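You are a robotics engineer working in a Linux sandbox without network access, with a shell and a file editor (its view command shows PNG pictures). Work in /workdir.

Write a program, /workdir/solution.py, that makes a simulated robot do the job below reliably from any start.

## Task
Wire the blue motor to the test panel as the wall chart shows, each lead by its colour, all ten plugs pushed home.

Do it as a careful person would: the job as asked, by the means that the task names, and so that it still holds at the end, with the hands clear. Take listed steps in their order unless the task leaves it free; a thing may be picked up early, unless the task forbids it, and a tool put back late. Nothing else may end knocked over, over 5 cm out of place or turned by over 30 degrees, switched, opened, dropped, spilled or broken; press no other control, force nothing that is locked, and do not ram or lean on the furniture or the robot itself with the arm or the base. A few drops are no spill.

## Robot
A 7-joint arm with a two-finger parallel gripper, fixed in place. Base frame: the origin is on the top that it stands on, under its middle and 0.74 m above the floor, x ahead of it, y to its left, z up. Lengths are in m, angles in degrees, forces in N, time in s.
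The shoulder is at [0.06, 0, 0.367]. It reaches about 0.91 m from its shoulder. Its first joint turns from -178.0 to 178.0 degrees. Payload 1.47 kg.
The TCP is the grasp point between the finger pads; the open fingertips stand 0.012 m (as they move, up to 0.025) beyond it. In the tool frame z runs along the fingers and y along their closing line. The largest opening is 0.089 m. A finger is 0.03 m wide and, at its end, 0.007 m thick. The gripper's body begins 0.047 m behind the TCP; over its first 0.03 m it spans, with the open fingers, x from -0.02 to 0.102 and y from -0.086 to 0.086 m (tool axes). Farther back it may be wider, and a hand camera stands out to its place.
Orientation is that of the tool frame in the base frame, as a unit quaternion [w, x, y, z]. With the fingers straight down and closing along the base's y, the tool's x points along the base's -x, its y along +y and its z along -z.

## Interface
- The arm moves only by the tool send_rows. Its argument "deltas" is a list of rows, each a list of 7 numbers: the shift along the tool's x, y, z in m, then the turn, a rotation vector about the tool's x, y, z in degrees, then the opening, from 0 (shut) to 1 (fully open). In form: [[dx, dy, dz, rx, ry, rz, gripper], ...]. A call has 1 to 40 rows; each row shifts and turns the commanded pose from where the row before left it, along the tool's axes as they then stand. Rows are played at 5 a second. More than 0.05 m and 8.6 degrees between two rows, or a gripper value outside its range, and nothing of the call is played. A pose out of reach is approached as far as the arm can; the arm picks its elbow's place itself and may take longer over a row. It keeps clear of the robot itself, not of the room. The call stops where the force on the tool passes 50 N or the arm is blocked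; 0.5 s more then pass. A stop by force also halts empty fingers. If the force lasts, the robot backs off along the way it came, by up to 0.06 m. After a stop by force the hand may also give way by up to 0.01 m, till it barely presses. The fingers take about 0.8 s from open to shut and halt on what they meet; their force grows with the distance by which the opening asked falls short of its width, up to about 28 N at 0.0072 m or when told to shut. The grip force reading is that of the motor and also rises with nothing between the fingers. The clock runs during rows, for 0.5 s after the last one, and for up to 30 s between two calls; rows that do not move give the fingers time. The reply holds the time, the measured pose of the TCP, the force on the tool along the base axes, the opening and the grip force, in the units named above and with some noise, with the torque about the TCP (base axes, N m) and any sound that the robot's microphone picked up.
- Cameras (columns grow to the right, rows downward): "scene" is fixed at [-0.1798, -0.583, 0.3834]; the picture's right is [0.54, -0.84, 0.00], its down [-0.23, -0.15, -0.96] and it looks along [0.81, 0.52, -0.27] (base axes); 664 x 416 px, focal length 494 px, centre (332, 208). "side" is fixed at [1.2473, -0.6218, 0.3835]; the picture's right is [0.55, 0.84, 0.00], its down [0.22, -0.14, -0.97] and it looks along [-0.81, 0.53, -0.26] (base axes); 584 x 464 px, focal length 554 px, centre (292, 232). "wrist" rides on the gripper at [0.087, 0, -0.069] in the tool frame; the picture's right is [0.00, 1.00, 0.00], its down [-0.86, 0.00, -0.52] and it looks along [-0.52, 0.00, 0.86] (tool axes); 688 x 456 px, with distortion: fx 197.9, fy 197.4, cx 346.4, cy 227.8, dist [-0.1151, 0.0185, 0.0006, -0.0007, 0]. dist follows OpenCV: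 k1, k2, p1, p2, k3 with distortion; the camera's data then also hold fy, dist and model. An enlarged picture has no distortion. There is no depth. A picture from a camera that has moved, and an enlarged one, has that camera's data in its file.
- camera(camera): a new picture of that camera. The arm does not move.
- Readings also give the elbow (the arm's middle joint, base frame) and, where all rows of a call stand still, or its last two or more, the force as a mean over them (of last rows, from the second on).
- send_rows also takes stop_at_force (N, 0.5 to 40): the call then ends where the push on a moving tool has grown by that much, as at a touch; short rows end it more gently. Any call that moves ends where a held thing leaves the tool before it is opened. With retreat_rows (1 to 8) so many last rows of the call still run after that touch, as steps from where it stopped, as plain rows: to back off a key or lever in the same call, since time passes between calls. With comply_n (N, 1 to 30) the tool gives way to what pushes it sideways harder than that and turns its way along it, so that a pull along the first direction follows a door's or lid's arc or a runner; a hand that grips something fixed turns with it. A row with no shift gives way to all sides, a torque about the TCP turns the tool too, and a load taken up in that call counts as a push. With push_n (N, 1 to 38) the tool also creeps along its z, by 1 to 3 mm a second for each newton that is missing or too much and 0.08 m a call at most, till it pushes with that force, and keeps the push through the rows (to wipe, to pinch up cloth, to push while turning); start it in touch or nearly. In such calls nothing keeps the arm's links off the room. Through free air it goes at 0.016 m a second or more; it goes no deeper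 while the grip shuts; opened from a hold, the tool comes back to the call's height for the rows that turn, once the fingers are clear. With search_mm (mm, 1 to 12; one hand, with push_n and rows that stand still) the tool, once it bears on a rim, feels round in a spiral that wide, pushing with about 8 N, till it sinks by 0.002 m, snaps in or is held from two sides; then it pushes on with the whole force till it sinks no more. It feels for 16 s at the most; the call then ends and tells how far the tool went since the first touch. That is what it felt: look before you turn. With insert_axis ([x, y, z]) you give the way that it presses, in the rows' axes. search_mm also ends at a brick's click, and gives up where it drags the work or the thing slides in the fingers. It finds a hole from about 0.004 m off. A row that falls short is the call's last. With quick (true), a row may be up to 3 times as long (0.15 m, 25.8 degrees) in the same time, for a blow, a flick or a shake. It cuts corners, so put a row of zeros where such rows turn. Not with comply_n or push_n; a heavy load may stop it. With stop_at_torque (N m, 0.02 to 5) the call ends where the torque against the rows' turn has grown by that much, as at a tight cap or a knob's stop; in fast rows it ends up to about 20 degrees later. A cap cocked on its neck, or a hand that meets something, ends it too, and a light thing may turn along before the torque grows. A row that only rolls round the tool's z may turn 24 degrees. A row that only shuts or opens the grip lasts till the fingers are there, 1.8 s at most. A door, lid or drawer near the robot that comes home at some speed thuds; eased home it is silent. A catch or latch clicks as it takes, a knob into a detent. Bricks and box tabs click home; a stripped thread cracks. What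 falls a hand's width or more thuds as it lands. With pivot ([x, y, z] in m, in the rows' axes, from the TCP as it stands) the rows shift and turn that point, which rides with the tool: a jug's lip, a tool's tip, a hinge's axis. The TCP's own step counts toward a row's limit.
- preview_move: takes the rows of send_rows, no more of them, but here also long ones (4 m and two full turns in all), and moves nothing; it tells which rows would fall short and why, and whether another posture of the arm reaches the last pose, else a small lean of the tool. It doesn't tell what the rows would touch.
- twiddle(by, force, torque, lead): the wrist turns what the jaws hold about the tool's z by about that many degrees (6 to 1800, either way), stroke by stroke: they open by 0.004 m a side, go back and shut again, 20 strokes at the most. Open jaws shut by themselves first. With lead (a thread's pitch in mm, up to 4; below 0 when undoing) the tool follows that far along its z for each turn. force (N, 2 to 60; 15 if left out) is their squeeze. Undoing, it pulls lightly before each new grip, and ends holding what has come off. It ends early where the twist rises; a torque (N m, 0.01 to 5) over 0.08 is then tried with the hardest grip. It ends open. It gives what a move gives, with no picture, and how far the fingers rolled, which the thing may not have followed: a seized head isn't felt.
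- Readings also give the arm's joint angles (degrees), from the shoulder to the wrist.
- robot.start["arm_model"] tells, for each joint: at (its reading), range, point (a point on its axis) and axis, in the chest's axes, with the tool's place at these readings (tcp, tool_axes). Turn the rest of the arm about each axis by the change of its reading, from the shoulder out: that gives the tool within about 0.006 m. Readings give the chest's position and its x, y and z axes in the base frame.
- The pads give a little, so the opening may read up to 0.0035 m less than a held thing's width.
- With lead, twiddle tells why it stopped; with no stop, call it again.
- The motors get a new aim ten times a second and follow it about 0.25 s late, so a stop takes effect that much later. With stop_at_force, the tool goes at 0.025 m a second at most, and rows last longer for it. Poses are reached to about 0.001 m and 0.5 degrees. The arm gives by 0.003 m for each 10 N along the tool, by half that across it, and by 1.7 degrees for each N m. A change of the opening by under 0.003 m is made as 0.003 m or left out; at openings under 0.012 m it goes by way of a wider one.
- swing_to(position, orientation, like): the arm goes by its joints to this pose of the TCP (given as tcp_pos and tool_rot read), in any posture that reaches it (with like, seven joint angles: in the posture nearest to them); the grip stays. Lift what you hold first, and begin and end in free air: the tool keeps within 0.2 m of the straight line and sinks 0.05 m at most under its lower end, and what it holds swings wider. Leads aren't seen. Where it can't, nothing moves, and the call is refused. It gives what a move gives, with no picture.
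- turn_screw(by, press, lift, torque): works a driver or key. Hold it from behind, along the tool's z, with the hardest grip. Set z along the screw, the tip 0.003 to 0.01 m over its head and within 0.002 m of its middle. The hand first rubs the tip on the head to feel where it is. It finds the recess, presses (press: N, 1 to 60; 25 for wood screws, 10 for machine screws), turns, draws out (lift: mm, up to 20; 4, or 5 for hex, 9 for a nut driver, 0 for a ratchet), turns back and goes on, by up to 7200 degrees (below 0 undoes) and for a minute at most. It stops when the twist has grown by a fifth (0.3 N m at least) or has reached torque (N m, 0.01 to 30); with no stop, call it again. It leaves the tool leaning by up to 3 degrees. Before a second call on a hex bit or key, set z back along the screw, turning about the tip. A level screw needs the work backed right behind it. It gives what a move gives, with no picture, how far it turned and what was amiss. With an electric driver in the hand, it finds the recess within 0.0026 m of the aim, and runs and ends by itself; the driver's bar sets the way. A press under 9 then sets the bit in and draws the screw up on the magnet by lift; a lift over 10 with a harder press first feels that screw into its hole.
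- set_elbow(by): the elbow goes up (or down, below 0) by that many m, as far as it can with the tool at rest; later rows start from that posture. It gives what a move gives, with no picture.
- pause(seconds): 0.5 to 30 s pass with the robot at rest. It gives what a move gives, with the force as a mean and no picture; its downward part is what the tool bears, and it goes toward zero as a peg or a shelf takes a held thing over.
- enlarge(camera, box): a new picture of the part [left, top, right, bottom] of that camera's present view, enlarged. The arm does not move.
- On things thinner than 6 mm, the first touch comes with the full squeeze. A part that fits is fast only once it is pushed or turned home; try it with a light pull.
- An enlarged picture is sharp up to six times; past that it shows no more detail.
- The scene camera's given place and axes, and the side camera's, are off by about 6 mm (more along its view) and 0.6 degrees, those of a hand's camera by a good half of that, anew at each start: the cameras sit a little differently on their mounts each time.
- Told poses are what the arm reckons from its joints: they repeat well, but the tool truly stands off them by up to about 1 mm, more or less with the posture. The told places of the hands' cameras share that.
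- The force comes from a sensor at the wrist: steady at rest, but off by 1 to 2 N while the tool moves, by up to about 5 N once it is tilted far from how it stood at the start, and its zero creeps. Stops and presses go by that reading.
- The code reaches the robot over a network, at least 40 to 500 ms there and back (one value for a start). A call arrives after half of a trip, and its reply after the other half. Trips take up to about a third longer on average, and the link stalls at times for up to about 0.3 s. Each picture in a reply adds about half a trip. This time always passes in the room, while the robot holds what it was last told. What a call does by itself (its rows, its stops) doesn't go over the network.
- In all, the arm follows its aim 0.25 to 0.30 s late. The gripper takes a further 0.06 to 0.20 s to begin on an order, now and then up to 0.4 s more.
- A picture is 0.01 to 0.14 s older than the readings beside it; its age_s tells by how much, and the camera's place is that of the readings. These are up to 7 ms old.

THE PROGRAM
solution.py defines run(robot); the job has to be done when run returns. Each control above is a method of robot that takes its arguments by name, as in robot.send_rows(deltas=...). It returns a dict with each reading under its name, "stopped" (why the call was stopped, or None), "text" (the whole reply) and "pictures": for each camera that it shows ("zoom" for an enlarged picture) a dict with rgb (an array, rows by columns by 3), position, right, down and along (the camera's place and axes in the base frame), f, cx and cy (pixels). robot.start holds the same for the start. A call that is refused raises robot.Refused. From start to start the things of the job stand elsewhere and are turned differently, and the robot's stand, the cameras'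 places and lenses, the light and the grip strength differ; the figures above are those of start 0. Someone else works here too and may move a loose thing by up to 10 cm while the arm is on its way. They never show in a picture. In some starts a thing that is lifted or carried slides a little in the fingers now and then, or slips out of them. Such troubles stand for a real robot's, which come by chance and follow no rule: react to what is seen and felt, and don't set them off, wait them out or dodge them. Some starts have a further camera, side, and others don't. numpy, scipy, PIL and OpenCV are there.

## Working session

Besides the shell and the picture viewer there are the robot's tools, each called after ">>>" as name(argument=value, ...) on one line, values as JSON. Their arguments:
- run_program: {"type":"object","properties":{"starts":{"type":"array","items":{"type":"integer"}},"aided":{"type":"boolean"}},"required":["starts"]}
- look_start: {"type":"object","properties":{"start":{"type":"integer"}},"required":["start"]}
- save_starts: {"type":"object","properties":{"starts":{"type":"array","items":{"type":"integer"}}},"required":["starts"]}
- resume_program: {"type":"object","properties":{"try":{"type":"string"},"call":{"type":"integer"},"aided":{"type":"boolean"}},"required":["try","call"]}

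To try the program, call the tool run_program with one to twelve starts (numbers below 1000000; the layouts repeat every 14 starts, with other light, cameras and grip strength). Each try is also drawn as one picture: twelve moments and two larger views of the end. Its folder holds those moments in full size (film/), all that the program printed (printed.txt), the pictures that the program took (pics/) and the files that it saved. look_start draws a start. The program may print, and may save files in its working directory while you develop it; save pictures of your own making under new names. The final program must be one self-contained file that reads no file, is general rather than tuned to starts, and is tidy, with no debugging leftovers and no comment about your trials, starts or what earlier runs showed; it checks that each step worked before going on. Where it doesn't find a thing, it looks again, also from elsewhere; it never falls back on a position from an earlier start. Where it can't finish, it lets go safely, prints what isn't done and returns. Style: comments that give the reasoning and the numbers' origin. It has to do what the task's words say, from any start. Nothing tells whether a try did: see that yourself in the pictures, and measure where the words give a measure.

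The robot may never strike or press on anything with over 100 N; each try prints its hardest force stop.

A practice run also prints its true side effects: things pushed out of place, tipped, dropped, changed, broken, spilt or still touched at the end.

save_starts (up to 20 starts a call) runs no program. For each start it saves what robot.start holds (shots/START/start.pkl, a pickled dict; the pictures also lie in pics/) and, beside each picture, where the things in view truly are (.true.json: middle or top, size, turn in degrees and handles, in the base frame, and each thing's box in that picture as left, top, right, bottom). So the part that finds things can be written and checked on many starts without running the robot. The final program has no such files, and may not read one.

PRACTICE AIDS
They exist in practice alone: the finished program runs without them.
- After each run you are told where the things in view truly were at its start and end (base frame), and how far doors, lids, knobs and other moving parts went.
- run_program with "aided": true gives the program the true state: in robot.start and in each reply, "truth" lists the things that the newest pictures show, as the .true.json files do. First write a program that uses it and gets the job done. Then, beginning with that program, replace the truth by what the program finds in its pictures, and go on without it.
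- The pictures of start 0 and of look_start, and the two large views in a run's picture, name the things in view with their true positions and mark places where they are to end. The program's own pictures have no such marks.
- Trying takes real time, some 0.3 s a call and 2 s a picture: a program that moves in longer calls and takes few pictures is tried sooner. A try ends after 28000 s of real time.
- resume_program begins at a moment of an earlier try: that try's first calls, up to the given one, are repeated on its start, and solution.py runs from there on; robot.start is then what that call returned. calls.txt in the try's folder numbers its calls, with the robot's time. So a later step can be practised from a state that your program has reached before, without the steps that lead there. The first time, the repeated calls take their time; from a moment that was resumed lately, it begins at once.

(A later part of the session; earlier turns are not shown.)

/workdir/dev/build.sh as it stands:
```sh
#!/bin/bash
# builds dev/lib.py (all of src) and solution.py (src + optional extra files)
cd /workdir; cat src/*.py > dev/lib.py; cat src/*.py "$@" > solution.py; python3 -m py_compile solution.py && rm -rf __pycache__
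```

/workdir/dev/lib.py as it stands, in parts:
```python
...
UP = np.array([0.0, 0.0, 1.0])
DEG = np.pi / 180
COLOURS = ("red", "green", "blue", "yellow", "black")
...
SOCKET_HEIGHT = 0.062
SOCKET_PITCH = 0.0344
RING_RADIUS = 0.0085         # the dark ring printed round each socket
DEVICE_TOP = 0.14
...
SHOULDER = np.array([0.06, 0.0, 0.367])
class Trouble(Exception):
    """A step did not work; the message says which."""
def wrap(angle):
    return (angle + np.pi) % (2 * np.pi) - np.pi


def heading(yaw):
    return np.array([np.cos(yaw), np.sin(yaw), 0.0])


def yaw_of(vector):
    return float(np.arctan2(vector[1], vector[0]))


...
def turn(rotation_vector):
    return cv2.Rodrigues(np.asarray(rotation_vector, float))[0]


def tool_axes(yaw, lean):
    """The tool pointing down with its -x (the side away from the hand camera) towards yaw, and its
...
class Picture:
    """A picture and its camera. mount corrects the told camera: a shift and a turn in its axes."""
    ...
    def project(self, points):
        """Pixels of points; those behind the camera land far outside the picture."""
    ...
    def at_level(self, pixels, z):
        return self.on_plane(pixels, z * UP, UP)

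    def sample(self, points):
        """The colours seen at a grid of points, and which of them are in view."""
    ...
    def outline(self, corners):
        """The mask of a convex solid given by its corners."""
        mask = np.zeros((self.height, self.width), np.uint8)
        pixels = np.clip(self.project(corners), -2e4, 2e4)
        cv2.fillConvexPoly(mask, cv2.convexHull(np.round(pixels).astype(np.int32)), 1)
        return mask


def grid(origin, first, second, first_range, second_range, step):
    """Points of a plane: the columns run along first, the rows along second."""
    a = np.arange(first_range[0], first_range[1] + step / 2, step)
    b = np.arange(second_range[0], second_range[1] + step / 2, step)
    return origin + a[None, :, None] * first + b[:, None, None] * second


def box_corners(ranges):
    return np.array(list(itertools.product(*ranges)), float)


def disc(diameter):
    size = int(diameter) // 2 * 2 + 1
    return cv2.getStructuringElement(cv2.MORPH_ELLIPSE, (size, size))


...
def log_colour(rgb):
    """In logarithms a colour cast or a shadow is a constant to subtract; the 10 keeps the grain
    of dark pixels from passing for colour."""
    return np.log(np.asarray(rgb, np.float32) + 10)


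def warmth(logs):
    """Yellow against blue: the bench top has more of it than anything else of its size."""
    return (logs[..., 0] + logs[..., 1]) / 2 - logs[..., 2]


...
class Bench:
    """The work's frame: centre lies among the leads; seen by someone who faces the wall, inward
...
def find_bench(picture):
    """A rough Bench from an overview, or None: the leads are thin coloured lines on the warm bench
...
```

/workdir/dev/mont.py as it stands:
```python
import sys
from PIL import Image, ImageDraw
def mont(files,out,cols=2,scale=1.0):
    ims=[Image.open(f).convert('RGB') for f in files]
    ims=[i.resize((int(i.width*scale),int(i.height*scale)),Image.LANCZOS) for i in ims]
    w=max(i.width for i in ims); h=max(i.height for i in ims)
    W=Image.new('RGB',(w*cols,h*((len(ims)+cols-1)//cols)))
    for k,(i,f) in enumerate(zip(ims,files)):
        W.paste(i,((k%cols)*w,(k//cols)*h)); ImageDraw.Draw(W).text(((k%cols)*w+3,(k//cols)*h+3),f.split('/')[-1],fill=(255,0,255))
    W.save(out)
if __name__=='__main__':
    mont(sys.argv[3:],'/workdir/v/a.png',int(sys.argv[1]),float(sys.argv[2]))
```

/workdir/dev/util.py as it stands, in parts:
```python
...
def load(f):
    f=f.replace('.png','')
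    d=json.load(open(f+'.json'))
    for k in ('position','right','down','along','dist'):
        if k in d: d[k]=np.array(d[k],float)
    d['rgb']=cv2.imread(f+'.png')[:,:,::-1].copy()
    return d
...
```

View /workdir/v/a.png

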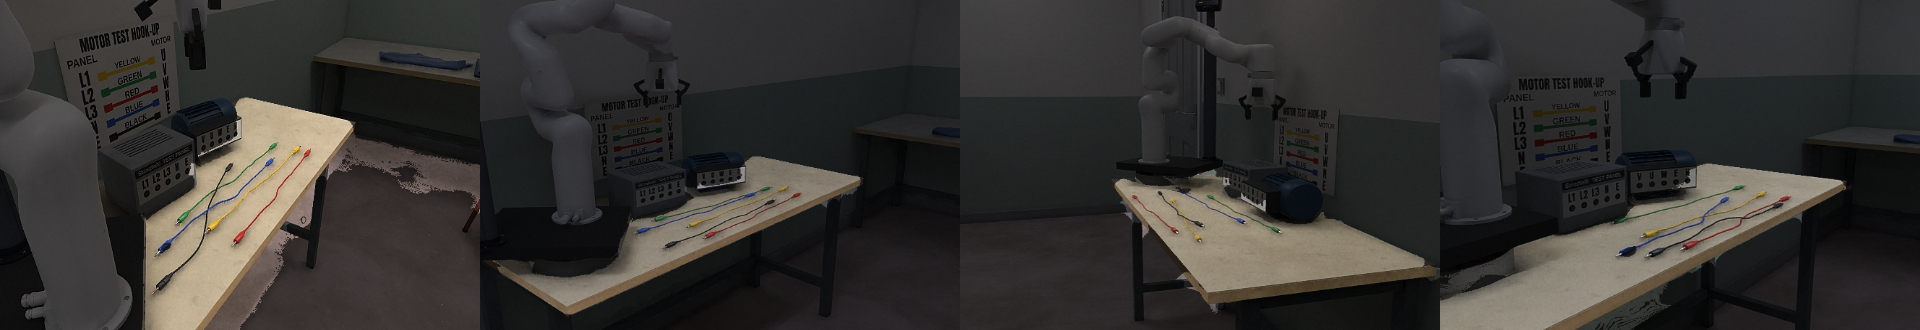

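```bash
cd /workdir; cat > src/30_arm.py <<'EOF'
# -------------------------------------------------------------------------------------- the arm

FULL_GAP = 0.0889


def tip_reach(gap):
    """How far the fingertips stand beyond the TCP: the linkage swings them out as it shuts."""
    return float(np.interp(gap, [0.0, 0.013, 0.027, 0.05, FULL_GAP], [0.0255, 0.0254, 0.025, 0.0225, 0.012]))


def hand_boxes(gap):
    """The hand as boxes in tool axes, measured in side views: fingers, linkages, body, the block
    on its back, and the camera with its stalk."""
    half, tip = gap / 2, tip_reach(gap)
    boxes = [((-0.022, 0.034), (-0.050, 0.050), (-0.077, -0.047)),
             ((-0.045, 0.034), (-0.050, 0.050), (-0.200, -0.077)),
             ((-0.063, -0.030), (-0.022, 0.022), (-0.127, -0.085)),
             ((0.066, 0.106), (-0.016, 0.016), (-0.105, -0.062)),
             ((0.034, 0.080), (-0.008, 0.008), (-0.135, -0.090))]
    for side in (-1, 1):
        boxes += [((-0.015, 0.015), (side * half, side * (half + 0.007)), (tip - 0.010, tip)),
                  ((-0.015, 0.015), (side * half, side * (half + 0.013)), (tip - 0.045, tip - 0.008)),
                  ((-0.015, 0.015), (side * half, side * (half + 0.030)), (tip - 0.060, tip - 0.035)),
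                  ((-0.015, 0.015), (side * half, side * (half + 0.045)), (-0.060, tip - 0.052))]
    return boxes


@dataclass
class Pose:
    """A pose of the tool as in tool_axes. The yaw is not wrapped: it tells which way round the
    wrist has to turn to get there."""
    position: np.ndarray
    yaw: float
    lean: float

    @property
    def axes(self):
        return tool_axes(self.yaw, self.lean)

    @property
    def roll(self):
        """About the last joint's angle, which is 0 with the camera facing away from the robot."""
        return yaw_of(self.position - SHOULDER) - self.yaw + np.pi

    def shifted(self, shift):
        return Pose(self.position + shift, self.yaw, self.lean)

    def at_height(self, z):
        return Pose(at_height(self.position, z), self.yaw, self.lean)

    def rolled_near(self, roll=0.0):
        """The same pose, reached with the last joint as near as can be to roll."""
        return Pose(self.position, self.yaw + self.roll - roll - wrap(self.roll - roll), self.lean)

    def towards(self, other, part):
        return Pose(self.position + part * (other.position - self.position),
                    self.yaw + part * (other.yaw - self.yaw), self.lean + part * (other.lean - self.lean))


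class Kinematics:
    """The arm's joints as robot.start tells them. Left to itself the arm swings its elbow far out,
    into the wall, when a joint runs out of travel; so poses are only used if a posture with the
    elbow near its upright plane has room in every joint."""
    LOWEST = np.radians([-165, -100, -60, 35, -140, -60, -169])
    HIGHEST = np.radians([165, 100, 60, 170, 140, 150, 169])

    def __init__(self, start, position, axes):
        model, chest = start["arm_model"], np.array(start["chest axes"], float)
        self.home = np.radians(model["at"])
        self.points = np.array(model["point"]) @ chest + start["chest position"]
        self.directions = np.array(model["axis"]) @ chest
        self.directions /= np.linalg.norm(self.directions, axis=1, keepdims=True)
        self.tool = position, axes

    def forward(self, joints):
        """The tool's place and axes, and a point and the direction of each joint's axis."""
        rotation, shift, points, directions = np.eye(3), np.zeros(3), [], []
        for point, direction, angle in zip(self.points, self.directions, joints - self.home):
            points.append(rotation @ point + shift)
            directions.append(rotation @ direction)
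            step = turn(direction * angle)
            shift = shift + rotation @ (point - step @ point)
            rotation = rotation @ step
        return rotation @ self.tool[0] + shift, rotation @ self.tool[1], np.array(points), np.array(directions)

    def posture(self, pose):
        """Joint angles for a pose, or None. The third joint is only used to spare the last."""
        for swivel in (0.0, 20 * DEG, 35 * DEG):
            joints = self._solve(pose, swivel * -np.sign(pose.roll))
            if joints is not None and np.all((joints > self.LOWEST) & (joints < self.HIGHEST)):
                return joints
            if joints is None or abs(joints[6]) < self.HIGHEST[6]:
                return None
        return None

    def _solve(self, pose, swivel):
        free, axes = [0, 1, 3, 4, 5, 6], pose.axes
        joints = np.array([yaw_of(pose.position - SHOULDER) - swivel / 2, 0.4, swivel, 2.0, 0.0, 0.7, pose.roll])
        for _ in range(40):
            position, now, points, directions = self.forward(joints)
            # Turns are weighed as if they moved a point 0.3 m away.
            error = np.r_[pose.position - position, 0.3 * cv2.Rodrigues(axes @ now.T)[0].ravel()]
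            if np.linalg.norm(error) < 3e-4:
                return joints
            slope = np.r_[np.cross(directions, position - points).T, 0.3 * directions.T][:, free]
            step = slope.T @ np.linalg.solve(slope @ slope.T + 1e-4 * np.eye(6), error)
            joints[free] += step * min(1.0, 0.4 / np.abs(step).max())
        return None


class Arm:
    """Moves by absolute poses, and looks. Rows count from the commanded pose, so that is kept."""

    def __init__(self, robot):
        self.robot = robot
        self.reply = robot.start
        self.kinematics = Kinematics(robot.start, self.position, self.axes)
        self.pose = Pose(self.position, yaw_of(-self.axes[:, 0]), 0.0).rolled_near(self.joints[6])
        self.commanded = self.position, self.axes
        self.asked_gap = FULL_GAP
        self.mount = np.zeros(6)
        self.lens = dict(robot.start["pictures"]["wrist"])
        camera = Picture(self.lens)
        self.camera_place = (camera.position - self.position) @ self.axes
        self.camera_axes = self.axes.T @ camera.axes

    @property
    def position(self):
        return np.array(self.reply["tcp_pos"], float)

    @property
    def axes(self):
        w, x, y, z = self.reply["tool_rot"]
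        return Rotation.from_quat([x, y, z, w]).as_matrix()

    @property
    def joints(self):
        return np.radians(self.reply["joint angles"])

    @property
    def force(self):
        return np.array(self.reply["force"], float)

    @property
    def gap(self):
        return float(self.reply["finger_gap"])

    def move(self, *poses, step=0.04, guard=None):
        """Goes straight through the poses, step per row at most. With guard, a push of that many N
        stops it. Returns whether it got there; heard holds the sounds on the way."""
        path, before = [], self.pose
        for pose in poses:
            swing = np.hypot(pose.yaw - before.yaw, pose.lean - before.lean)
            count = max(np.linalg.norm(pose.position - before.position) / step, swing / (7.5 * DEG), 1)
            count = int(np.ceil(count - 1e-6))
            path += [before.towards(pose, (i + 1) / count) for i in range(count)]
            before = pose
        self.heard = ""
        for first in range(0, len(path), 40):
            piece, rows = path[first:first + 40], []
            position, axes = self.commanded
            for pose in piece:
                turned = np.degrees(cv2.Rodrigues(axes.T @ pose.axes)[0].ravel())
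                rows.append([*map(float, (pose.position - position) @ axes), *map(float, turned),
                             self.asked_gap / FULL_GAP])
                position, axes = pose.position, pose.axes
            options = {} if guard is None else {"stop_at_force": guard}
            self.reply = self.robot.send_rows(deltas=rows, **options)
            self.heard += " ".join(line for line in self.reply["text"].splitlines() if "heard" in line)
            if self.reply["stopped"] or "out of reach" in self.reply["text"]:
                self._start_afresh([self.pose] + piece)
                return False
            self.pose, self.commanded = piece[-1], (position, axes)
        return True

    def _start_afresh(self, path):
        """After a stop the commanded pose is about the measured one, somewhere on the path."""
        nearest = min(path, key=lambda pose: np.linalg.norm(pose.position - self.position)
                      + 0.1 * np.linalg.norm(pose.axes - self.axes))
        self.commanded = self.position, self.axes
        yaw = nearest.yaw + wrap(yaw_of(self.axes[:, 1]) + np.pi / 2 - np.pi - nearest.yaw)
        self.pose = Pose(self.position, yaw, float(np.arcsin(-self.axes[2, 0])))

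    def settle(self, pose, tolerance, step=0.01, guard=None):
        """Goes to a pose and takes out what friction in the joints leaves over, up to 1 mm."""
        aim = pose
        for _ in range(4):
            if not self.move(aim, step=step, guard=guard):
                return False
            error = pose.position - self.position
            if np.linalg.norm(error) < tolerance:
                break
            aim = aim.shifted(0.7 * error)
        return True

    def swing(self, pose):
        """Goes by the joints, high over the bench, which also brings the elbow back to its place."""
        joints = self.kinematics.posture(pose)
        if joints is None:
            raise Trouble("a pose is out of reach")
        x, y, z, w = Rotation.from_matrix(pose.axes).as_quat()
        try:
            self.reply = self.robot.swing_to(position=pose.position.tolist(), orientation=[w, x, y, z],
                                             like=np.degrees(joints).tolist())
        except self.robot.Refused as refusal:
            raise Trouble(f"the arm refused a move ({refusal})") from refusal
        if self.reply["stopped"]:
            self._start_afresh([self.pose.towards(pose, part) for part in np.linspace(0, 1, 20)])
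            raise Trouble("the arm was stopped on its way")
        self.pose, self.commanded = pose, (pose.position, pose.axes)

    def grip(self, gap):
        self.asked_gap = gap
        self.reply = self.robot.send_rows(deltas=[[0, 0, 0, 0, 0, 0, gap / FULL_GAP]])

    def pose_for_camera(self, place, yaw, lean):
        return Pose(place - tool_axes(yaw, lean) @ self.camera_place, yaw, lean).rolled_near()

    def look(self, points):
        """An enlarged picture from the hand camera that takes in the points."""
        axes = self.axes @ self.camera_axes
        whole = Picture({**self.lens, "position": self.position + self.axes @ self.camera_place,
                         "right": axes[:, 0], "down": axes[:, 1], "along": axes[:, 2]}, self.mount)
        size = np.array([whole.width, whole.height])
        pixels = np.clip(whole.project(points), 0, size)
        # Past six times an enlargement shows nothing more.
        half = np.maximum(np.ptp(pixels, axis=0), size / 6) / 2
        middle = np.clip((pixels.min(axis=0) + pixels.max(axis=0)) / 2, half, size - half)
        box = [int(value) for value in (*(middle - half), *(middle + half))]
        picture = Picture(self.robot.enlarge(camera="wrist", box=box)["pictures"]["zoom"], self.mount)
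        for ranges in hand_boxes(self.gap)[:1] + hand_boxes(self.gap)[5:]:
            picture.hidden |= picture.outline(self.position + box_corners(ranges) @ self.axes.T)
        return picture


EOF
cat > src/40_devices.py <<'EOF'
# ---------------------------------------------------------------------- the panel and the motor

@dataclass
class Device:
    """A row of five sockets: centre is the middle one, yaw points into the face."""
    centre: np.ndarray
    yaw: float
    name: str = "device"

    @property
    def inward(self):
        return heading(self.yaw)

    @property
    def along(self):
        return heading(self.yaw - np.pi / 2)

    def socket(self, index):
        return self.centre + (index - 2) * SOCKET_PITCH * self.along

    @property
    def sockets(self):
        return np.array([self.socket(index) for index in range(5)])

    @property
    def label_plate(self):
        return self.from_local(box_corners(((-0.10, 0.10), (0, 0), (0.035, 0.107))))

    @property
    def boxes(self):
        """Its solid as ranges along, inward and up: the motor is a terminal box before a drum."""
        if self.name == "panel":
            return [((-0.102, 0.102), (0.0, 0.150), (0.0, DEVICE_TOP))]
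        return [((-0.097, 0.097), (0.0, 0.045), (0.034, 0.107)),
                ((-0.125, 0.125), (0.030, 0.175), (0.0, DEVICE_TOP))]

    def from_local(self, points):
        return at_height(self.centre, 0.0) + np.asarray(points) @ np.array([self.along, self.inward, UP])

    def to_local(self, points):
        return (points - at_height(self.centre, 0.0)) @ np.array([self.along, self.inward, UP]).T


def dark_ellipses(picture):
    """The middles of the dark ellipses on light ground that could be socket rings."""
    grey = cv2.GaussianBlur(picture.rgb.astype(np.float32).mean(axis=2), (0, 0), 0.8)
    paper = cv2.dilate(grey, np.ones((61, 61), np.uint8))
    contours, family = cv2.findContours((grey < 0.58 * paper).astype(np.uint8), cv2.RETR_CCOMP, cv2.CHAIN_APPROX_NONE)
    found = []
    for contour, (_, _, _, parent) in zip(contours, family[0] if contours else []):
        if parent >= 0 or len(contour) < 24:
            continue
        middle, axes, angle = cv2.fitEllipse(contour)
        place = picture.at_level(middle, SOCKET_HEIGHT)[0]
        if not np.all(np.isfinite(place)) or min(axes) < 5:
            continue
        expected = 2 * RING_RADIUS * picture.focal[0] / ((place - picture.position) @ picture.axes[:, 2])
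        offsets = (contour[:, 0] - middle) @ turn(UP * angle * DEG)[:2, :2]
        misfit = (np.linalg.norm(2 * offsets / axes, axis=1) - 1) * min(axes) / 2
        if 0.65 < max(axes) / expected < 1.7 and np.std(misfit) < 0.3 + 0.006 * min(axes):
            found.append(middle)
    return np.array(found).reshape(-1, 2)


def find_devices(picture):
    """Every row of five rings that lie a socket pitch apart at the sockets' height."""
    places = picture.at_level(dark_ellipses(picture), SOCKET_HEIGHT) if picture.rgb.size else []
    devices = []
    for first, last in itertools.combinations(places, 2):
        if abs(np.linalg.norm(last - first) / (4 * SOCKET_PITCH) - 1) > 0.10:
            continue
        row = np.linspace(first, last, 5)
        if np.linalg.norm(row[:, None] - places, axis=2).min(axis=1).max() < 0.004:
            inward = np.cross(UP, last - first)
            devices.append(Device(row[2], yaw_of(inward * np.sign(inward @ (row[2] - picture.position)))))
    return devices


def find_ring(picture, socket, device, reach=0.007):
    """The middle of the ring near socket, on the device's face, or None. The ring's outer edge is
    sought along rays, so that a part of it is enough when a plug or a finger hides the rest."""
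    step = 0.0002
    angles = np.arange(72) * 5 * DEG
    spokes = np.cos(angles)[:, None] * device.along + np.sin(angles)[:, None] * UP
    middle = None
    # First the best place for the whole edge, then a circle through the edge itself.
    span = (-RING_RADIUS - reach - 0.003, RING_RADIUS + reach + 0.003)
    points = grid(socket, device.along, UP, span, span, step)
    colours, _ = picture.sample(points)
    grey = colours.mean(axis=2)
    paper = np.percentile(grey, 90)
    half = int((RING_RADIUS + 0.0025) / step)
    radius = np.hypot(*np.mgrid[-half:half + 1, -half:half + 1]) * step - RING_RADIUS
    rim = np.where(np.abs(radius) < 0.002, np.sign(radius), 0).astype(np.float32)
    rim[rim > 0] /= (rim > 0).sum()
    rim[rim < 0] /= (rim < 0).sum()
    score = cv2.matchTemplate(np.minimum(grey / paper, 0.8).astype(np.float32), rim, cv2.TM_CCORR)
    row, column = np.unravel_index(np.argmax(score), score.shape)
    middle = points[row + half, column + half]
    radii = RING_RADIUS + np.arange(-0.002, 0.00201, 0.0001)
    colours, _ = picture.sample(middle + radii[None, :, None] * spokes[:, None])
    grey = colours.mean(axis=2)
    inner, outer = grey[:, :8].mean(axis=1), grey[:, -8:].mean(axis=1)
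    clear = (inner < 0.5 * outer) & (outer > 0.45 * paper) & (np.ptp(grey[:, :8], axis=1) < 0.15 * outer)
    clear &= np.ptp(grey[:, -8:], axis=1) < 0.2 * outer
    if clear.sum() < 14:
        return None
    light = np.clip((grey - inner[:, None]) / np.maximum(outer - inner, 1)[:, None], 0, 1)
    edge = radii[-1] + 0.00005 - 0.0001 * light.sum(axis=1) - RING_RADIUS
    flat = np.column_stack([np.cos(angles), np.sin(angles)])[clear]
    # The last unknown is the blur's share of the radius, held small where only an arc is seen.
    fit = least_squares(lambda x: np.r_[flat @ x[:2] + x[2] - edge[clear], 2 * x[2]], np.zeros(3),
                        loss="soft_l1", f_scale=0.00015, x_scale=0.001)
    if np.median(np.abs(fit.fun)) > 0.0003:
        return None
    return middle + fit.x[0] * device.along + fit.x[1] * UP


EOF
cat > dev/e5.py <<'EOF'
def feasible(arm,bench,pose):
    side=np.sign((SHOULDER-pose.position)@bench.along)
    for k in range(10):
        p=pose.shifted(side*0.03*k*bench.along).rolled_near()
        if arm.kinematics.posture(p) is not None: return p
def run(robot):
    import pickle
    arm=Arm(robot); log={}
    bench=find_bench(Picture(robot.start['pictures']['scene']))
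    sp=feasible(arm,bench,arm.pose_for_camera(bench.point(0,-0.04,0.40),bench.yaw,10*DEG))
    arm.swing(Pose(sp.position,sp.yaw+sp.roll-arm.pose.roll,0.0))
    arm.swing(sp)
    log['bench']=(bench.centre,bench.yaw)
    devs=[]
    for side in (-1,1):
        pic=arm.look([bench.point(a,b,0) for a in (-0.03*side,0.42*side) for b in (-0.18,0.26)]); log[f'survey{side}']=(pic.data,arm.position,arm.axes,arm.gap)
    pic=arm.look([bench.point(a,b,0.06) for a in (-0.3,0.3) for b in (0.08,0.3)]); log['rows']=(pic.data,arm.position,arm.axes,arm.gap)
    devs=find_devices(pic); print(devs)
    cp=feasible(arm,bench,arm.pose_for_camera(bench.point(0,-0.04,0.40),bench.yaw,38*DEG))
    arm.swing(cp)
    pic=arm.look([bench.point(a,0.45,z) for a in (-0.3,0.3) for z in (0.0,0.38)]); log['chart']=(pic.data,arm.position,arm.axes,arm.gap)
    for i,d in enumerate(devs):
        for j,(dy,lean,dist,z) in enumerate([(-30,20,0.2,0.27),(0,30,0.2,0.21),(30,20,0.2,0.27)]):
            p=feasible(arm,bench,arm.pose_for_camera(at_height(d.centre-dist*d.inward,z),d.yaw+dy*DEG,lean*DEG))
            if j==0: arm.swing(p)
            else: arm.move(p)
            pic=arm.look(d.label_plate); log[f'dev{i}_{j}']=(pic.data,arm.position,arm.axes,arm.gap)
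            print(i,j,np.round(np.degrees(arm.joints)),np.round((arm.position-p.position)*1000,1),len(find_devices(pic)))
    pickle.dump(log,open('log.pkl','wb'))
EOF
dev/build.sh dev/e5.py; python3 - <<'EOF'
import sys,pickle; sys.path.insert(0,'/workdir/dev')
from lib import *
class R: start=pickle.load(open('/workdir/shots/0/start.pkl','rb'))
a=Arm(R); print(a.pose,np.degrees(a.pose.roll),np.degrees(a.joints))
y=tool_axes(0.3,0.2); print(yaw_of(y[:,1])-np.pi/2, np.arcsin(-y[2,0]))
for r in (0.5,0.6,0.7):
  for roll in (160,170,175,180,185,190):
    p=Pose(np.array([0.06+r,0,0.026]),np.pi-roll*DEG,6*DEG); 
    print(r,roll,[None if q is None else np.round(np.degrees(q)).astype(int).tolist() for q in [a.kinematics._solve(p,s*DEG) for s in (-30,0,30)]])
EOF
```

```text
Pose(position=array([ 0.3477, -0.3054,  0.4086]), yaw=np.float64(-0.002000001333331891), lean=0.0) 133.40520976110864 [-41.5 -11.7  -4.7 115.9  -0.9  75.7 134.2]
0.30000000000000004 0.19999999999999998
0.5 160 [[33, 45, -30, 119, 59, 25, 117], [0, 38, 0, 124, 9, 13, 151], [-35, 45, 30, 120, -52, 22, 196]]
0.5 170 [[34, 45, -30, 120, 58, 24, 128], [0, 38, 0, 124, 5, 12, 165], [-35, 45, 30, 120, -55, 22, 208]]
0.5 175 [[34, 45, -30, 120, 57, 24, 134], [0, 38, 0, 125, 3, 12, 173], [-34, 45, 30, 120, -56, 23, 214]]
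0.5 180 [[34, 45, -30, 120, 57, 23, 140], [0, 38, 0, 125, 0, 12, 180], [-34, 45, 30, 120, -57, 23, 220]]
0.5 185 [[34, 45, -30, 120, 56, 23, 146], [0, 38, 0, 125, -2, 12, 187], [-34, 45, 30, 120, -57, 24, 226]]
0.5 190 [[35, 45, -30, 120, 55, 23, 152], [0, 38, 0, 124, -5, 12, 194], [-34, 45, 30, 120, -58, 24, 232]]
0.6 160 [[26, 56, -30, 96, 48, 35, 129], [0, 50, 0, 99, 5, 26, 155], [-28, 56, 30, 97, -42, 33, 185]]
0.6 170 [[27, 56, -30, 97, 47, 34, 140], [0, 49, 0, 100, 2, 25, 168], [-28, 56, 30, 97, -44, 33, 197]]
0.6 175 [[27, 56, -30, 97, 46, 34, 146], [0, 49, 0, 100, 1, 25, 174], [-27, 56, 30, 97, -45, 33, 203]]
0.6 180 [[27, 56, -30, 97, 46, 34, 151], [0, 49, 0, 100, 0, 25, 180], [-27, 56, 30, 97, -46, 34, 208]]
0.6 185 [[27, 56, -30, 97, 45, 33, 157], [0, 49, 0, 100, -1, 25, 186], [-27, 56, 30, 97, -46, 34, 214]]
0.6 190 [[28, 56, -30, 97, 44, 33, 163], [0, 49, 0, 100, -2, 25, 192], [-27, 56, 30, 97, -47, 34, 220]]
0.7 160 [[17, 72, -30, 61, 40, 50, 141], [-1, 68, 0, 63, 3, 44, 157], [-18, 72, 30, 62, -35, 48, 174]]
0.7 170 [[17, 72, -30, 62, 39, 49, 152], [0, 67, 0, 64, 2, 43, 169], [-18, 72, 30, 62, -37, 48, 186]]
0.7 175 [[17, 72, -30, 62, 39, 49, 157], [0, 67, 0, 64, 1, 43, 174], [-18, 72, 30, 62, -37, 48, 191]]
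0.7 180 [[18, 72, -30, 62, 38, 48, 163], [0, 67, 0, 64, 0, 43, 180], [-18, 72, 30, 62, -38, 48, 197]]
0.7 185 [[18, 72, -30, 62, 37, 48, 168], [0, 67, 0, 64, -1, 43, 186], [-17, 72, 30, 62, -39, 49, 202]]
0.7 190 [[18, 72, -30, 62, 37, 48, 174], [0, 67, 0, 64, -2, 43, 191], [-17, 72, 30, 62, -39, 49, 208]]
```

```bash
cd /workdir; sed -i 's/yaw_of(self.axes\[:, 1\]) + np.pi \/ 2 - np.pi - nearest.yaw/yaw_of(self.axes[:, 1]) - np.pi \/ 2 - nearest.yaw/' src/30_arm.py; dev/build.sh dev/e5.py
```

```text
(no output)
```

>>> run_program(starts=[4,15,42])

```text
start 4: the program ran to its end; ended at 19 s after 19 calls; force stops 0; side effects: none; picture: runs/008_start4/film.png
truly, at the start (base frame, m): red test lead middle [0.501, 0.375, 0.003]; red plug middle [0.342, 0.205, 0.006], turned -92.0 degrees; red plug middle [0.66, 0.545, 0.006], turned -73.0 degrees; black test lead middle [0.283, 0.309, 0.004]; black plug middle [0.163, 0.116, 0.007], turned -45.0 degrees; black plug middle [0.384, 0.517, 0.006], turned 144.0 degrees; yellow test lead middle [0.46, 0.417, 0.003]; yellow plug middle [0.288, 0.26, 0.006], turned -77.0 degrees; yellow plug middle [0.632, 0.574, 0.006], turned -112.0 degrees; blue test lead middle [0.344, 0.366, 0.004]; blue plug middle [0.168, 0.215, 0.006], turned -77.0 degrees; blue plug middle [0.519, 0.518, 0.006], turned -53.0 degrees; green test lead middle [0.388, 0.464, 0.003]; green plug middle [0.218, 0.308, 0.006], turned -40.0 degrees; green plug middle [0.562, 0.618, 0.006], turned -48.0 degrees; grey test panel middle [0.147, 0.445, 0.07], turned 37.0 degrees
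truly, at the end (base frame, m): red test lead middle [0.501, 0.375, 0.003]; red plug middle [0.342, 0.205, 0.006], turned -92.0 degrees; red plug middle [0.66, 0.545, 0.006], turned -73.0 degrees; black test lead middle [0.283, 0.309, 0.004]; black plug middle [0.163, 0.116, 0.007], turned -45.0 degrees; black plug middle [0.384, 0.517, 0.006], turned 144.0 degrees; yellow test lead middle [0.46, 0.417, 0.003]; yellow plug middle [0.288, 0.26, 0.006], turned -77.0 degrees; yellow plug middle [0.632, 0.574, 0.006], turned -112.0 degrees; blue test lead middle [0.344, 0.366, 0.004]; blue plug middle [0.168, 0.215, 0.006], turned -77.0 degrees; blue plug middle [0.519, 0.518, 0.006], turned -53.0 degrees; green test lead middle [0.388, 0.464, 0.003]; green plug middle [0.218, 0.308, 0.006], turned -40.0 degrees; green plug middle [0.562, 0.618, 0.006], turned -48.0 degrees; grey test panel middle [0.147, 0.445, 0.07], turned 37.0 degrees
[Device(centre=array([0.36437771, 0.58075672, 0.062     ]), yaw=2.103883903977435, name='device'), Device(centre=array([0.19017257, 0.3846215 , 0.062     ]), yaw=2.2160963897289476, name='device')]
0 0 [ 49.  31.  -0.  95.  21.  41. 124.] [-0.1 -0.  -0.4] 1
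0 1 [ 35.  32.  14. 102.  33.  43.  83.] [-0.2  0.8  0.4] 1
0 2 [ 37.  26.  14. 100.  16.  60.  70.] [ 0.2  0.2 -0. ] 1
1 0 [ 47. -11.   3. 150.  30.  31. 109.] [ 0.  -0.4 -0.2] 1
1 1 [ 53.  -8.  -6. 153.  49.  40.  60.] [-0.6 -0.2  0.2] 1
1 2 [ 54. -19.  -6. 153.  21.  55.  58.] [ 0.1 -0.2 -0.4] 1

start 15: the program ran to its end; ended at 23 s after 19 calls; force stops 0; side effects: none; picture: runs/008_start15/film.png
truly, at the start (base frame, m): red test lead middle [0.42, 0.154, 0.003]; red plug middle [0.647, 0.19, 0.006], turned -101.0 degrees; red plug middle [0.193, 0.115, 0.006], turned 98.0 degrees; black test lead middle [0.562, 0.147, 0.004]; black plug middle [0.793, 0.153, 0.006], turned 76.0 degrees; black plug middle [0.33, 0.157, 0.007], turned -166.0 degrees; yellow test lead middle [0.515, 0.111, 0.003]; yellow plug middle [0.746, 0.119, 0.006], turned 61.0 degrees; yellow plug middle [0.3, 0.045, 0.006], turned 104.0 degrees; blue test lead middle [0.652, 0.064, 0.003]; blue plug middle [0.885, 0.053, 0.006], turned -4.0 degrees; blue plug middle [0.42, 0.075, 0.006], turned 57.0 degrees; green test lead middle [0.425, 0.009, 0.003]; green plug middle [0.655, 0.047, 0.006], turned 42.0 degrees; green plug middle [0.195, -0.03, 0.006], turned 79.0 degrees
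truly, at the end (base frame, m): red test lead middle [0.42, 0.154, 0.003]; red plug middle [0.647, 0.19, 0.006], turned -101.0 degrees; red plug middle [0.193, 0.115, 0.006], turned 98.0 degrees; black test lead middle [0.562, 0.147, 0.004]; black plug middle [0.793, 0.153, 0.006], turned 76.0 degrees; black plug middle [0.33, 0.157, 0.007], turned -166.0 degrees; yellow test lead middle [0.515, 0.111, 0.003]; yellow plug middle [0.746, 0.119, 0.006], turned 61.0 degrees; yellow plug middle [0.3, 0.045, 0.006], turned 104.0 degrees; blue test lead middle [0.652, 0.064, 0.003]; blue plug middle [0.885, 0.053, 0.006], turned -4.0 degrees; blue plug middle [0.42, 0.075, 0.006], turned 57.0 degrees; green test lead middle [0.425, 0.009, 0.003]; green plug middle [0.655, 0.047, 0.006], turned 42.0 degrees; green plug middle [0.195, -0.03, 0.006], turned 79.0 degrees; rewound blue motor middle [0.44, -0.118, 0.07], turned 178.0 degrees
[Device(centre=array([ 0.70840811, -0.03146223,  0.062     ]), yaw=-1.2407194239201929, name='device'), Device(centre=array([ 0.44548435, -0.03169785,  0.062     ]), yaw=-1.6011242349060064, name='device')]
0 0 [ 12.  30.   1.  92. -21.  68. -57.] [-0.   0.5  0.3] 1
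0 1 [ 14.  36.   1.  92. -38.  55. -72.] [0.5 0.5 0.3] 1
0 2 [   3.   36.   12.   87.  -30.   49. -109.] [0.1 0.3 0.2] 1
1 0 [ 16.  -4.   4. 136. -13.  64. -30.] [-0.3  0.2 -0. ] 1
1 1 [ 17.   7.   5. 134. -34.  57. -43.] [ 0.1  0.3 -0.5] 1
1 2 [ 13.   1.   4. 134. -29.  45. -80.] [ 0.1 -0.3  0.2] 1

start 42: the program ran to its end; ended at 20 s after 19 calls; force stops 0; side effects: none; picture: runs/008_start42/film.png
truly, at the start (base frame, m): red test lead middle [0.574, -0.255, 0.003]; red plug middle [0.343, -0.266, 0.006], turned -88.0 degrees; red plug middle [0.805, -0.252, 0.006], turned -99.0 degrees; black test lead middle [0.504, -0.243, 0.005]; black plug middle [0.273, -0.239, 0.006], turned 90.0 degrees; black plug middle [0.733, -0.269, 0.006], turned -91.0 degrees; yellow test lead middle [0.584, -0.173, 0.003]; yellow plug middle [0.352, -0.157, 0.006], turned -105.0 degrees; yellow plug middle [0.814, -0.177, 0.006], turned -150.0 degrees; blue test lead middle [0.473, -0.173, 0.004]; blue plug middle [0.244, -0.191, 0.006], turned 92.0 degrees; blue plug middle [0.699, -0.13, 0.006], turned -79.0 degrees; green test lead middle [0.618, -0.063, 0.003]; green plug middle [0.386, -0.038, 0.006], turned -153.0 degrees; green plug middle [0.85, -0.087, 0.006], turned -116.0 degrees; grey test panel middle [0.35, 0.065, 0.07], turned -2.0 degrees
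truly, at the end (base frame, m): red test lead middle [0.574, -0.255, 0.003]; red plug middle [0.343, -0.266, 0.006], turned -88.0 degrees; red plug middle [0.805, -0.252, 0.006], turned -99.0 degrees; black test lead middle [0.504, -0.243, 0.005]; black plug middle [0.273, -0.239, 0.006], turned 90.0 degrees; black plug middle [0.733, -0.269, 0.006], turned -91.0 degrees; yellow test lead middle [0.584, -0.173, 0.003]; yellow plug middle [0.352, -0.157, 0.006], turned -105.0 degrees; yellow plug middle [0.814, -0.177, 0.006], turned -150.0 degrees; blue test lead middle [0.473, -0.173, 0.004]; blue plug middle [0.244, -0.191, 0.006], turned 92.0 degrees; blue plug middle [0.699, -0.13, 0.006], turned -79.0 degrees; green test lead middle [0.618, -0.063, 0.003]; green plug middle [0.386, -0.038, 0.006], turned -153.0 degrees; green plug middle [0.85, -0.087, 0.006], turned -116.0 degrees; grey test panel middle [0.35, 0.065, 0.07], turned -2.0 degrees
[Device(centre=array([ 0.5901314 , -0.00937282,  0.062     ]), yaw=1.1007241877104725, name='device'), Device(centre=array([ 0.34879194, -0.01133013,  0.062     ]), yaw=1.547209412165659, name='device')]
0 0 [-16.  13.  -2. 121.  27.  36. 109.] [-0.3  0.  -0.1] 1
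0 1 [-25.  16.   5. 124.  43.  45.  64.] [-0.2 -0.2  0. ] 1
0 2 [-23.   7.   4. 125.  21.  58.  55.] [-1.  -0.  -0.3] 1
1 0 [-28. -13.  -2. 149.  27.  47.  73.] [-0.3  0.  -0. ] 1
1 1 [-27.  -5.  -9. 148.  28.  58.  36.] [-0.2  0.1 -0.2] 1
1 2 [-27. -19.  -7. 150.   8.  66.  24.] [-0.6 -0.4  0.4] 1
```

```bash
cd /workdir; ls runs; ls runs/*start4/pics
```

```text
002_start0
003_start0
004_start0
005_start0
008_start15
008_start4
008_start42
000_scene.json
000_scene.png
000_side.json
000_side.png
000_wrist.json
000_wrist.png
004_zoom.json
004_zoom.png
005_zoom.json
005_zoom.png
006_zoom.json
006_zoom.png
008_zoom.json
008_zoom.png
010_zoom.json
010_zoom.png
013_zoom.json
013_zoom.png
015_zoom.json
015_zoom.png
017_zoom.json
017_zoom.png
020_zoom.json
020_zoom.png
022_zoom.json
022_zoom.png
```

```bash
cd /workdir/runs; python3 /workdir/dev/mont.py 3 0.85 008_start42/pics/00[458]_zoom.png 008_start4/pics/00[458]_zoom.png 008_start15/pics/00[48]_zoom.png 008_start15/pics/013_zoom.png
```

```text
(no output)
```

View /workdir/v/a.png

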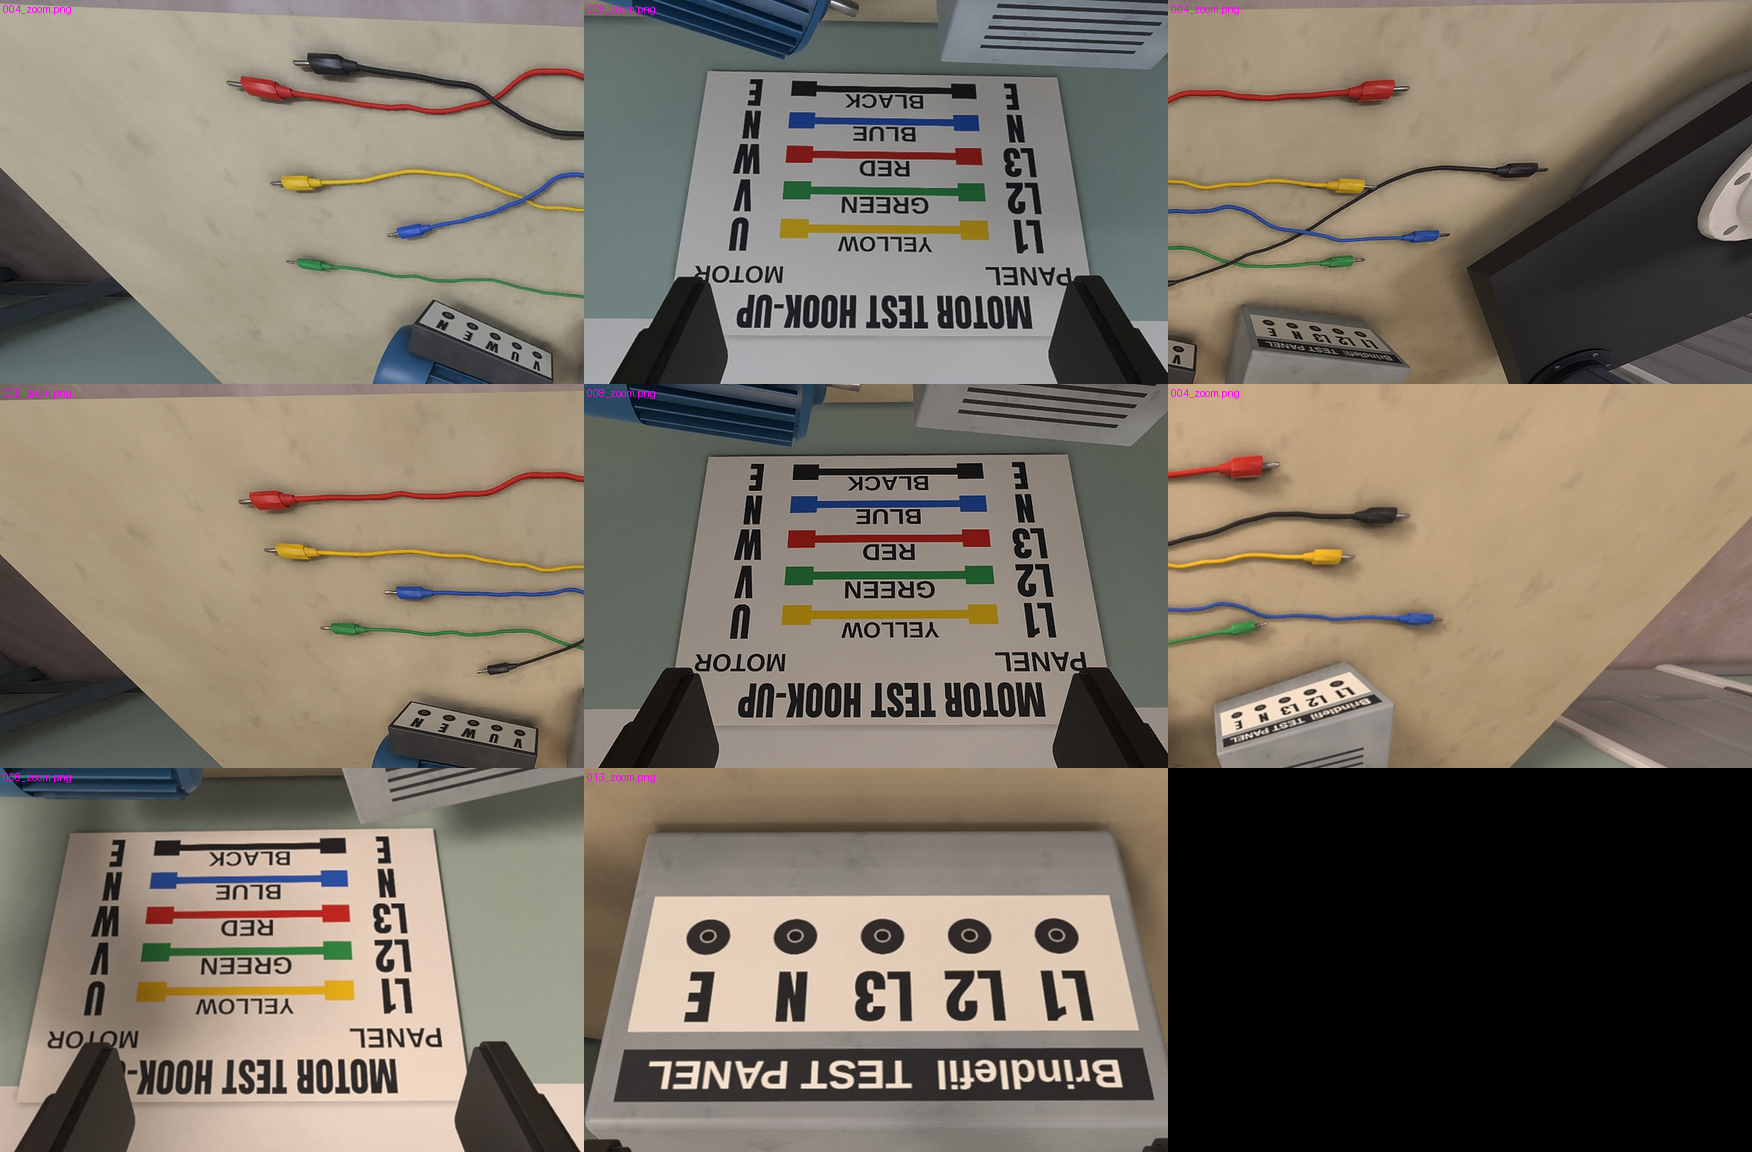

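```bash
cd /workdir; cat >> src/40_devices.py <<'EOF'
def ring_pixels(picture, device):
    """The pixels of all five rings of a device, or None."""
    rings = [find_ring(picture, socket, device) for socket in device.sockets]
    return None if any(ring is None for ring in rings) else picture.project(rings)


def calibrate(devices, sightings):
    """Fits the devices' places and the hand camera's mount to (picture, device, pixels) sightings
    from several sides. Moves the devices there; returns the mount and the mean misfit."""
    def fitted(x):
        return [Device(np.array([*x[7 + 3 * i:9 + 3 * i], x[6]]), x[9 + 3 * i]) for i in range(len(devices))]

    def misfits(x):
        models, errors = fitted(x), []
        for picture, device, pixels in sightings:
            camera, model = Picture(picture.data, x[:6]), models[[d is device for d in devices].index(True)]
            depth = (model.centre - camera.position) @ camera.axes[:, 2]
            errors.append((camera.project(model.sockets) - pixels).ravel() * depth / camera.focal[0])
        return np.concatenate(errors)

    def weighed(x):
        # The mount is off by about 4 mm and 0.4 degrees, the arm's reckoning by up to 1 mm.
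        return np.r_[misfits(x) / 0.0007, x[:3] / 0.004, x[3:6] / (0.4 * DEG), (x[6] - SOCKET_HEIGHT) / 0.0004]

    start = np.r_[np.zeros(6), SOCKET_HEIGHT, np.ravel([[*d.centre[:2], d.yaw] for d in devices])]
    x = least_squares(weighed, start, x_scale=0.001).x
    for device, model in zip(devices, fitted(x)):
        device.centre, device.yaw = model.centre, model.yaw
    return x[:6], float(np.sqrt(np.mean(misfits(x) ** 2)))


def blueness(picture, device):
    """How blue the top of the thing behind a row of sockets is."""
    colours, _ = picture.sample(grid(device.from_local([0, 0.09, 0.125]), device.along, device.inward,
                                     (-0.05, 0.05), (-0.02, 0.02), 0.004))
    return -float(np.median(warmth(log_colour(colours))))


EOF
cat > src/50_chart.py <<'EOF'
# ------------------------------------------------------------------------------------ the chart

def on_paper(colours, reach):
    """Colours as parts of the paper's, which is the lightest within reach pixels."""
    window = np.ones((reach, reach), np.uint8)
    paper = cv2.morphologyEx(cv2.GaussianBlur(colours, (0, 0), 1.5), cv2.MORPH_CLOSE, window)
    return colours / np.maximum(cv2.blur(paper, (reach // 2, reach // 2)), 1)


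def glyph(colours):
    """The label in the middle of an upright patch as a small picture of fixed size, or None.
    Marks that run out of the patch belong to the neighbours."""
    grey = colours.mean(axis=2)
    ink, paper = np.percentile(grey, [3, 85])
    if ink > 0.6 * paper:
        return None
    dark = np.clip((paper - grey) / (paper - ink), 0, 1)
    count, marks, stats, _ = cv2.connectedComponentsWithStats((dark > 0.55).astype(np.uint8))
    height, width = grey.shape
    whole = [i for i, (x, y, w, h, _) in enumerate(stats[1:], 1)
             if x > 0 and y > 0 and x + w < width and y + h < height and h > 0.4 * height]
    if not whole:
        return None
    rows, columns = np.nonzero(np.isin(marks, whole))
    label = dark[rows.min():rows.max() + 1, columns.min():columns.max() + 1].astype(np.float32)
    label = cv2.GaussianBlur(cv2.resize(label, (28, 36), interpolation=cv2.INTER_AREA), (0, 0), 1.0)
    label = label.ravel() - label.mean()
    return label / np.linalg.norm(label)


def socket_labels(picture, device):
    """The glyphs over a device's sockets, or None. They stand 0.013 to 0.037 m over them."""
    labels = [glyph(picture.sample(grid(socket, device.along, -UP, (-0.0165, 0.0165), (-0.0395, -0.0100), 0.0003))[0])
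              for socket in device.sockets]
    return None if any(label is None for label in labels) else labels


def ink_colour(part):
    """The name of an ink from the part of the paper's light that it returns."""
    red, green, blue = part
    if max(part) < 0.35 and np.ptp(part) < 0.12:
        return "black"
    if min(red, green) > 1.8 * blue and green > 0.6 * red:
        return "yellow"
    return COLOURS[int(np.argmax(part))]


def chart_rows(picture, bench):
    """For each colour the glyphs left and right of its bar on the chart, or None. A bar ends in
    two blocks, which are thicker than any letter's stroke."""
    # The wall's distance is only a guess; it sets the scale, and sizes are tested loosely.
    step = 0.001
    points = grid(bench.point(0, 0.42, 0), bench.along, -UP, (-0.38, 0.38), (-0.42, 0.04), step)
    colours, seen = picture.sample(points)
    part = on_paper(colours, 61)
    ink = ((part.min(axis=2) < 0.55) & seen).astype(np.uint8)
    count, marks, stats, middles = cv2.connectedComponentsWithStats(cv2.morphologyEx(ink, cv2.MORPH_OPEN, disc(13)))
    blocks = {colour: [] for colour in COLOURS}
    for i, (_, _, width, height, area) in enumerate(stats[1:], 1):
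        if 18 < width < 50 and 13 < height < 36 and width > height and area > 0.7 * width * height:
            blocks[ink_colour(np.median(part[marks == i], axis=0))].append(middles[i])
    bars = {}
    for colour, found in blocks.items():
        pairs = [(a, b) for a, b in itertools.permutations(found, 2)
                 if 120 < b[0] - a[0] < 300 and abs(b[1] - a[1]) < 0.2 * (b[0] - a[0])
                 and ink[tuple(np.round(np.linspace(a, b, 40)).astype(int).T[::-1])].mean() > 0.95]
        if len(pairs) != 1:
            return None
        bars[colour] = pairs[0]
    # The blocks form two columns of evenly spaced rows, which takes the slant out of the letters.
    order = sorted(bars, key=lambda colour: bars[colour][0][1])
    flat = np.array([(side, row) for row in range(5) for side in (0, 1)], np.float32)
    ends = np.array([bars[colour] for colour in order], np.float32).reshape(-1, 2)
    slant, _ = cv2.findHomography(flat, ends)
    if slant is None or np.abs(cv2.perspectiveTransform(flat[None], slant)[0] - ends).max() > 4:
        return None
    rows = {}
    for row, colour in enumerate(order):
        # The labels' middles lie 0.29 of a bar's length beyond its blocks.
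        patches = [np.dstack(np.meshgrid(middle + np.linspace(-0.17, 0.17, 110), row + np.linspace(-0.6, 0.6, 90)))
                   for middle in (-0.29, 1.29)]
        rows[colour] = [glyph(cv2.remap(colours, cv2.perspectiveTransform(patch.astype(np.float32), slant),
                                        None, cv2.INTER_LINEAR)) for patch in patches]
    return None if any(label is None for pair in rows.values() for label in pair) else rows


def match_labels(wanted, labels):
    """For each glyph of a chart's column the index of its socket, and how sure that is: chart and
    devices are lettered alike, so each glyph must be more like its partner than like any other."""
    likeness = np.array(wanted) @ np.array(labels).T
    _, partners = linear_sum_assignment(-likeness)
    own = likeness[np.arange(5), partners]
    likeness[np.arange(5), partners] = -1
    return partners, float(min(own.min() - 0.6, (own - likeness.max(axis=1)).min()))


def read_chart(picture, bench, devices, labels):
    """{colour: [(device, socket index), (device, socket index)]}, or None if it can't be read."""
    rows = chart_rows(picture, bench)
    if rows is None:
        return None
    readings = []
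    for order in ((0, 1), (1, 0)):
        matches = [match_labels([rows[colour][column] for colour in COLOURS], labels[i])
                   for column, i in enumerate(order)]
        wiring = {colour: [(devices[i], int(match[0][row])) for i, match in zip(order, matches)]
                  for row, colour in enumerate(COLOURS)}
        readings.append((min(match[1] for match in matches), wiring))
    sureness, wiring = max(readings, key=lambda reading: reading[0])
    return wiring if sureness > 0.02 else None


EOF
dev/build.sh dev/e5.py; cat > dev/t_cal.py <<'EOF'
import sys,pickle,glob; sys.path.insert(0,'/workdir/dev')
from lib import *
np.set_printoptions(precision=2,suppress=True,linewidth=200)
for f in sorted(glob.glob('/workdir/runs/*/log.pkl')):
    log=pickle.load(open(f,'rb'))
    if 'rows' not in log: continue
    bench=Bench(*log['bench']); pic=Picture(log['rows'][0]); devs=find_devices(pic)
    S=[]
    for i,d in enumerate(devs):
        for k in ['rows']+[f'dev{i}_{j}' for j in range(3)]:
            p=Picture(log[k][0]); dd=min(find_devices(p),key=lambda e:np.linalg.norm(e.centre-d.centre)); px=ring_pixels(p,dd)
            if px is None: print('no rings',k); continue
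            S.append((p,d,px))
    m,e=calibrate(devs,S)
    print(f.split('/')[-2],'mount',m[:3]*1000,np.degrees(m[3:]),'rms %.2f'%(e*1000),[(np.round(d.centre+0.075*d.inward,4).tolist(),round(np.degrees(d.yaw)-90,2),round(blueness(Picture(log['rows'][0],m),d),2)) for d in devs])
    labels=[socket_labels(Picture(log[f'dev{i}_1'][0],m),d) for i,d in enumerate(devs)]
    cp=Picture(log['chart'][0],m); rows=chart_rows(cp,bench)
    for i in (0,1):
        for col in (0,1):
            p,sure=match_labels([rows[c][col] for c in COLOURS],labels[i])
            if sure>-0.1: print('  ',i,col,p,round(sure,3),end='')
    print()
EOF
python3 dev/t_cal.py
```

```text
008_start15 mount [-1.08  0.62 -7.96] [-0.47  0.19 -0.05] rms 0.20 [([0.7355, -0.1041, 0.062], np.float64(-160.9), -0.06), ([0.4406, -0.1088, 0.062], np.float64(-181.61), 0.37)]
   0 0 [2 1 3 0 4] 0.229   1 1 [2 0 4 1 3] 0.353
008_start4 mount [-1.92  1.29 -2.84] [ 0.26 -0.33  0.32] rms 0.30 [([0.3309, 0.6467, 0.062], np.float64(30.18), 0.28), ([0.1478, 0.447, 0.062], np.float64(36.49), -0.06)]
   0 1 [2 0 4 1 3] 0.389   1 0 [2 1 3 0 4] 0.262
008_start42 mount [-2.52  1.52 -7.6 ] [-0.23 -0.18  0.29] rms 0.18 [([0.6295, 0.059, 0.0619], np.float64(-27.38), 0.42), ([0.3509, 0.0666, 0.0619], np.float64(-1.86), 0.09)]
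   0 1 [2 0 4 1 3] 0.381   1 0 [2 1 3 0 4] 0.248
```

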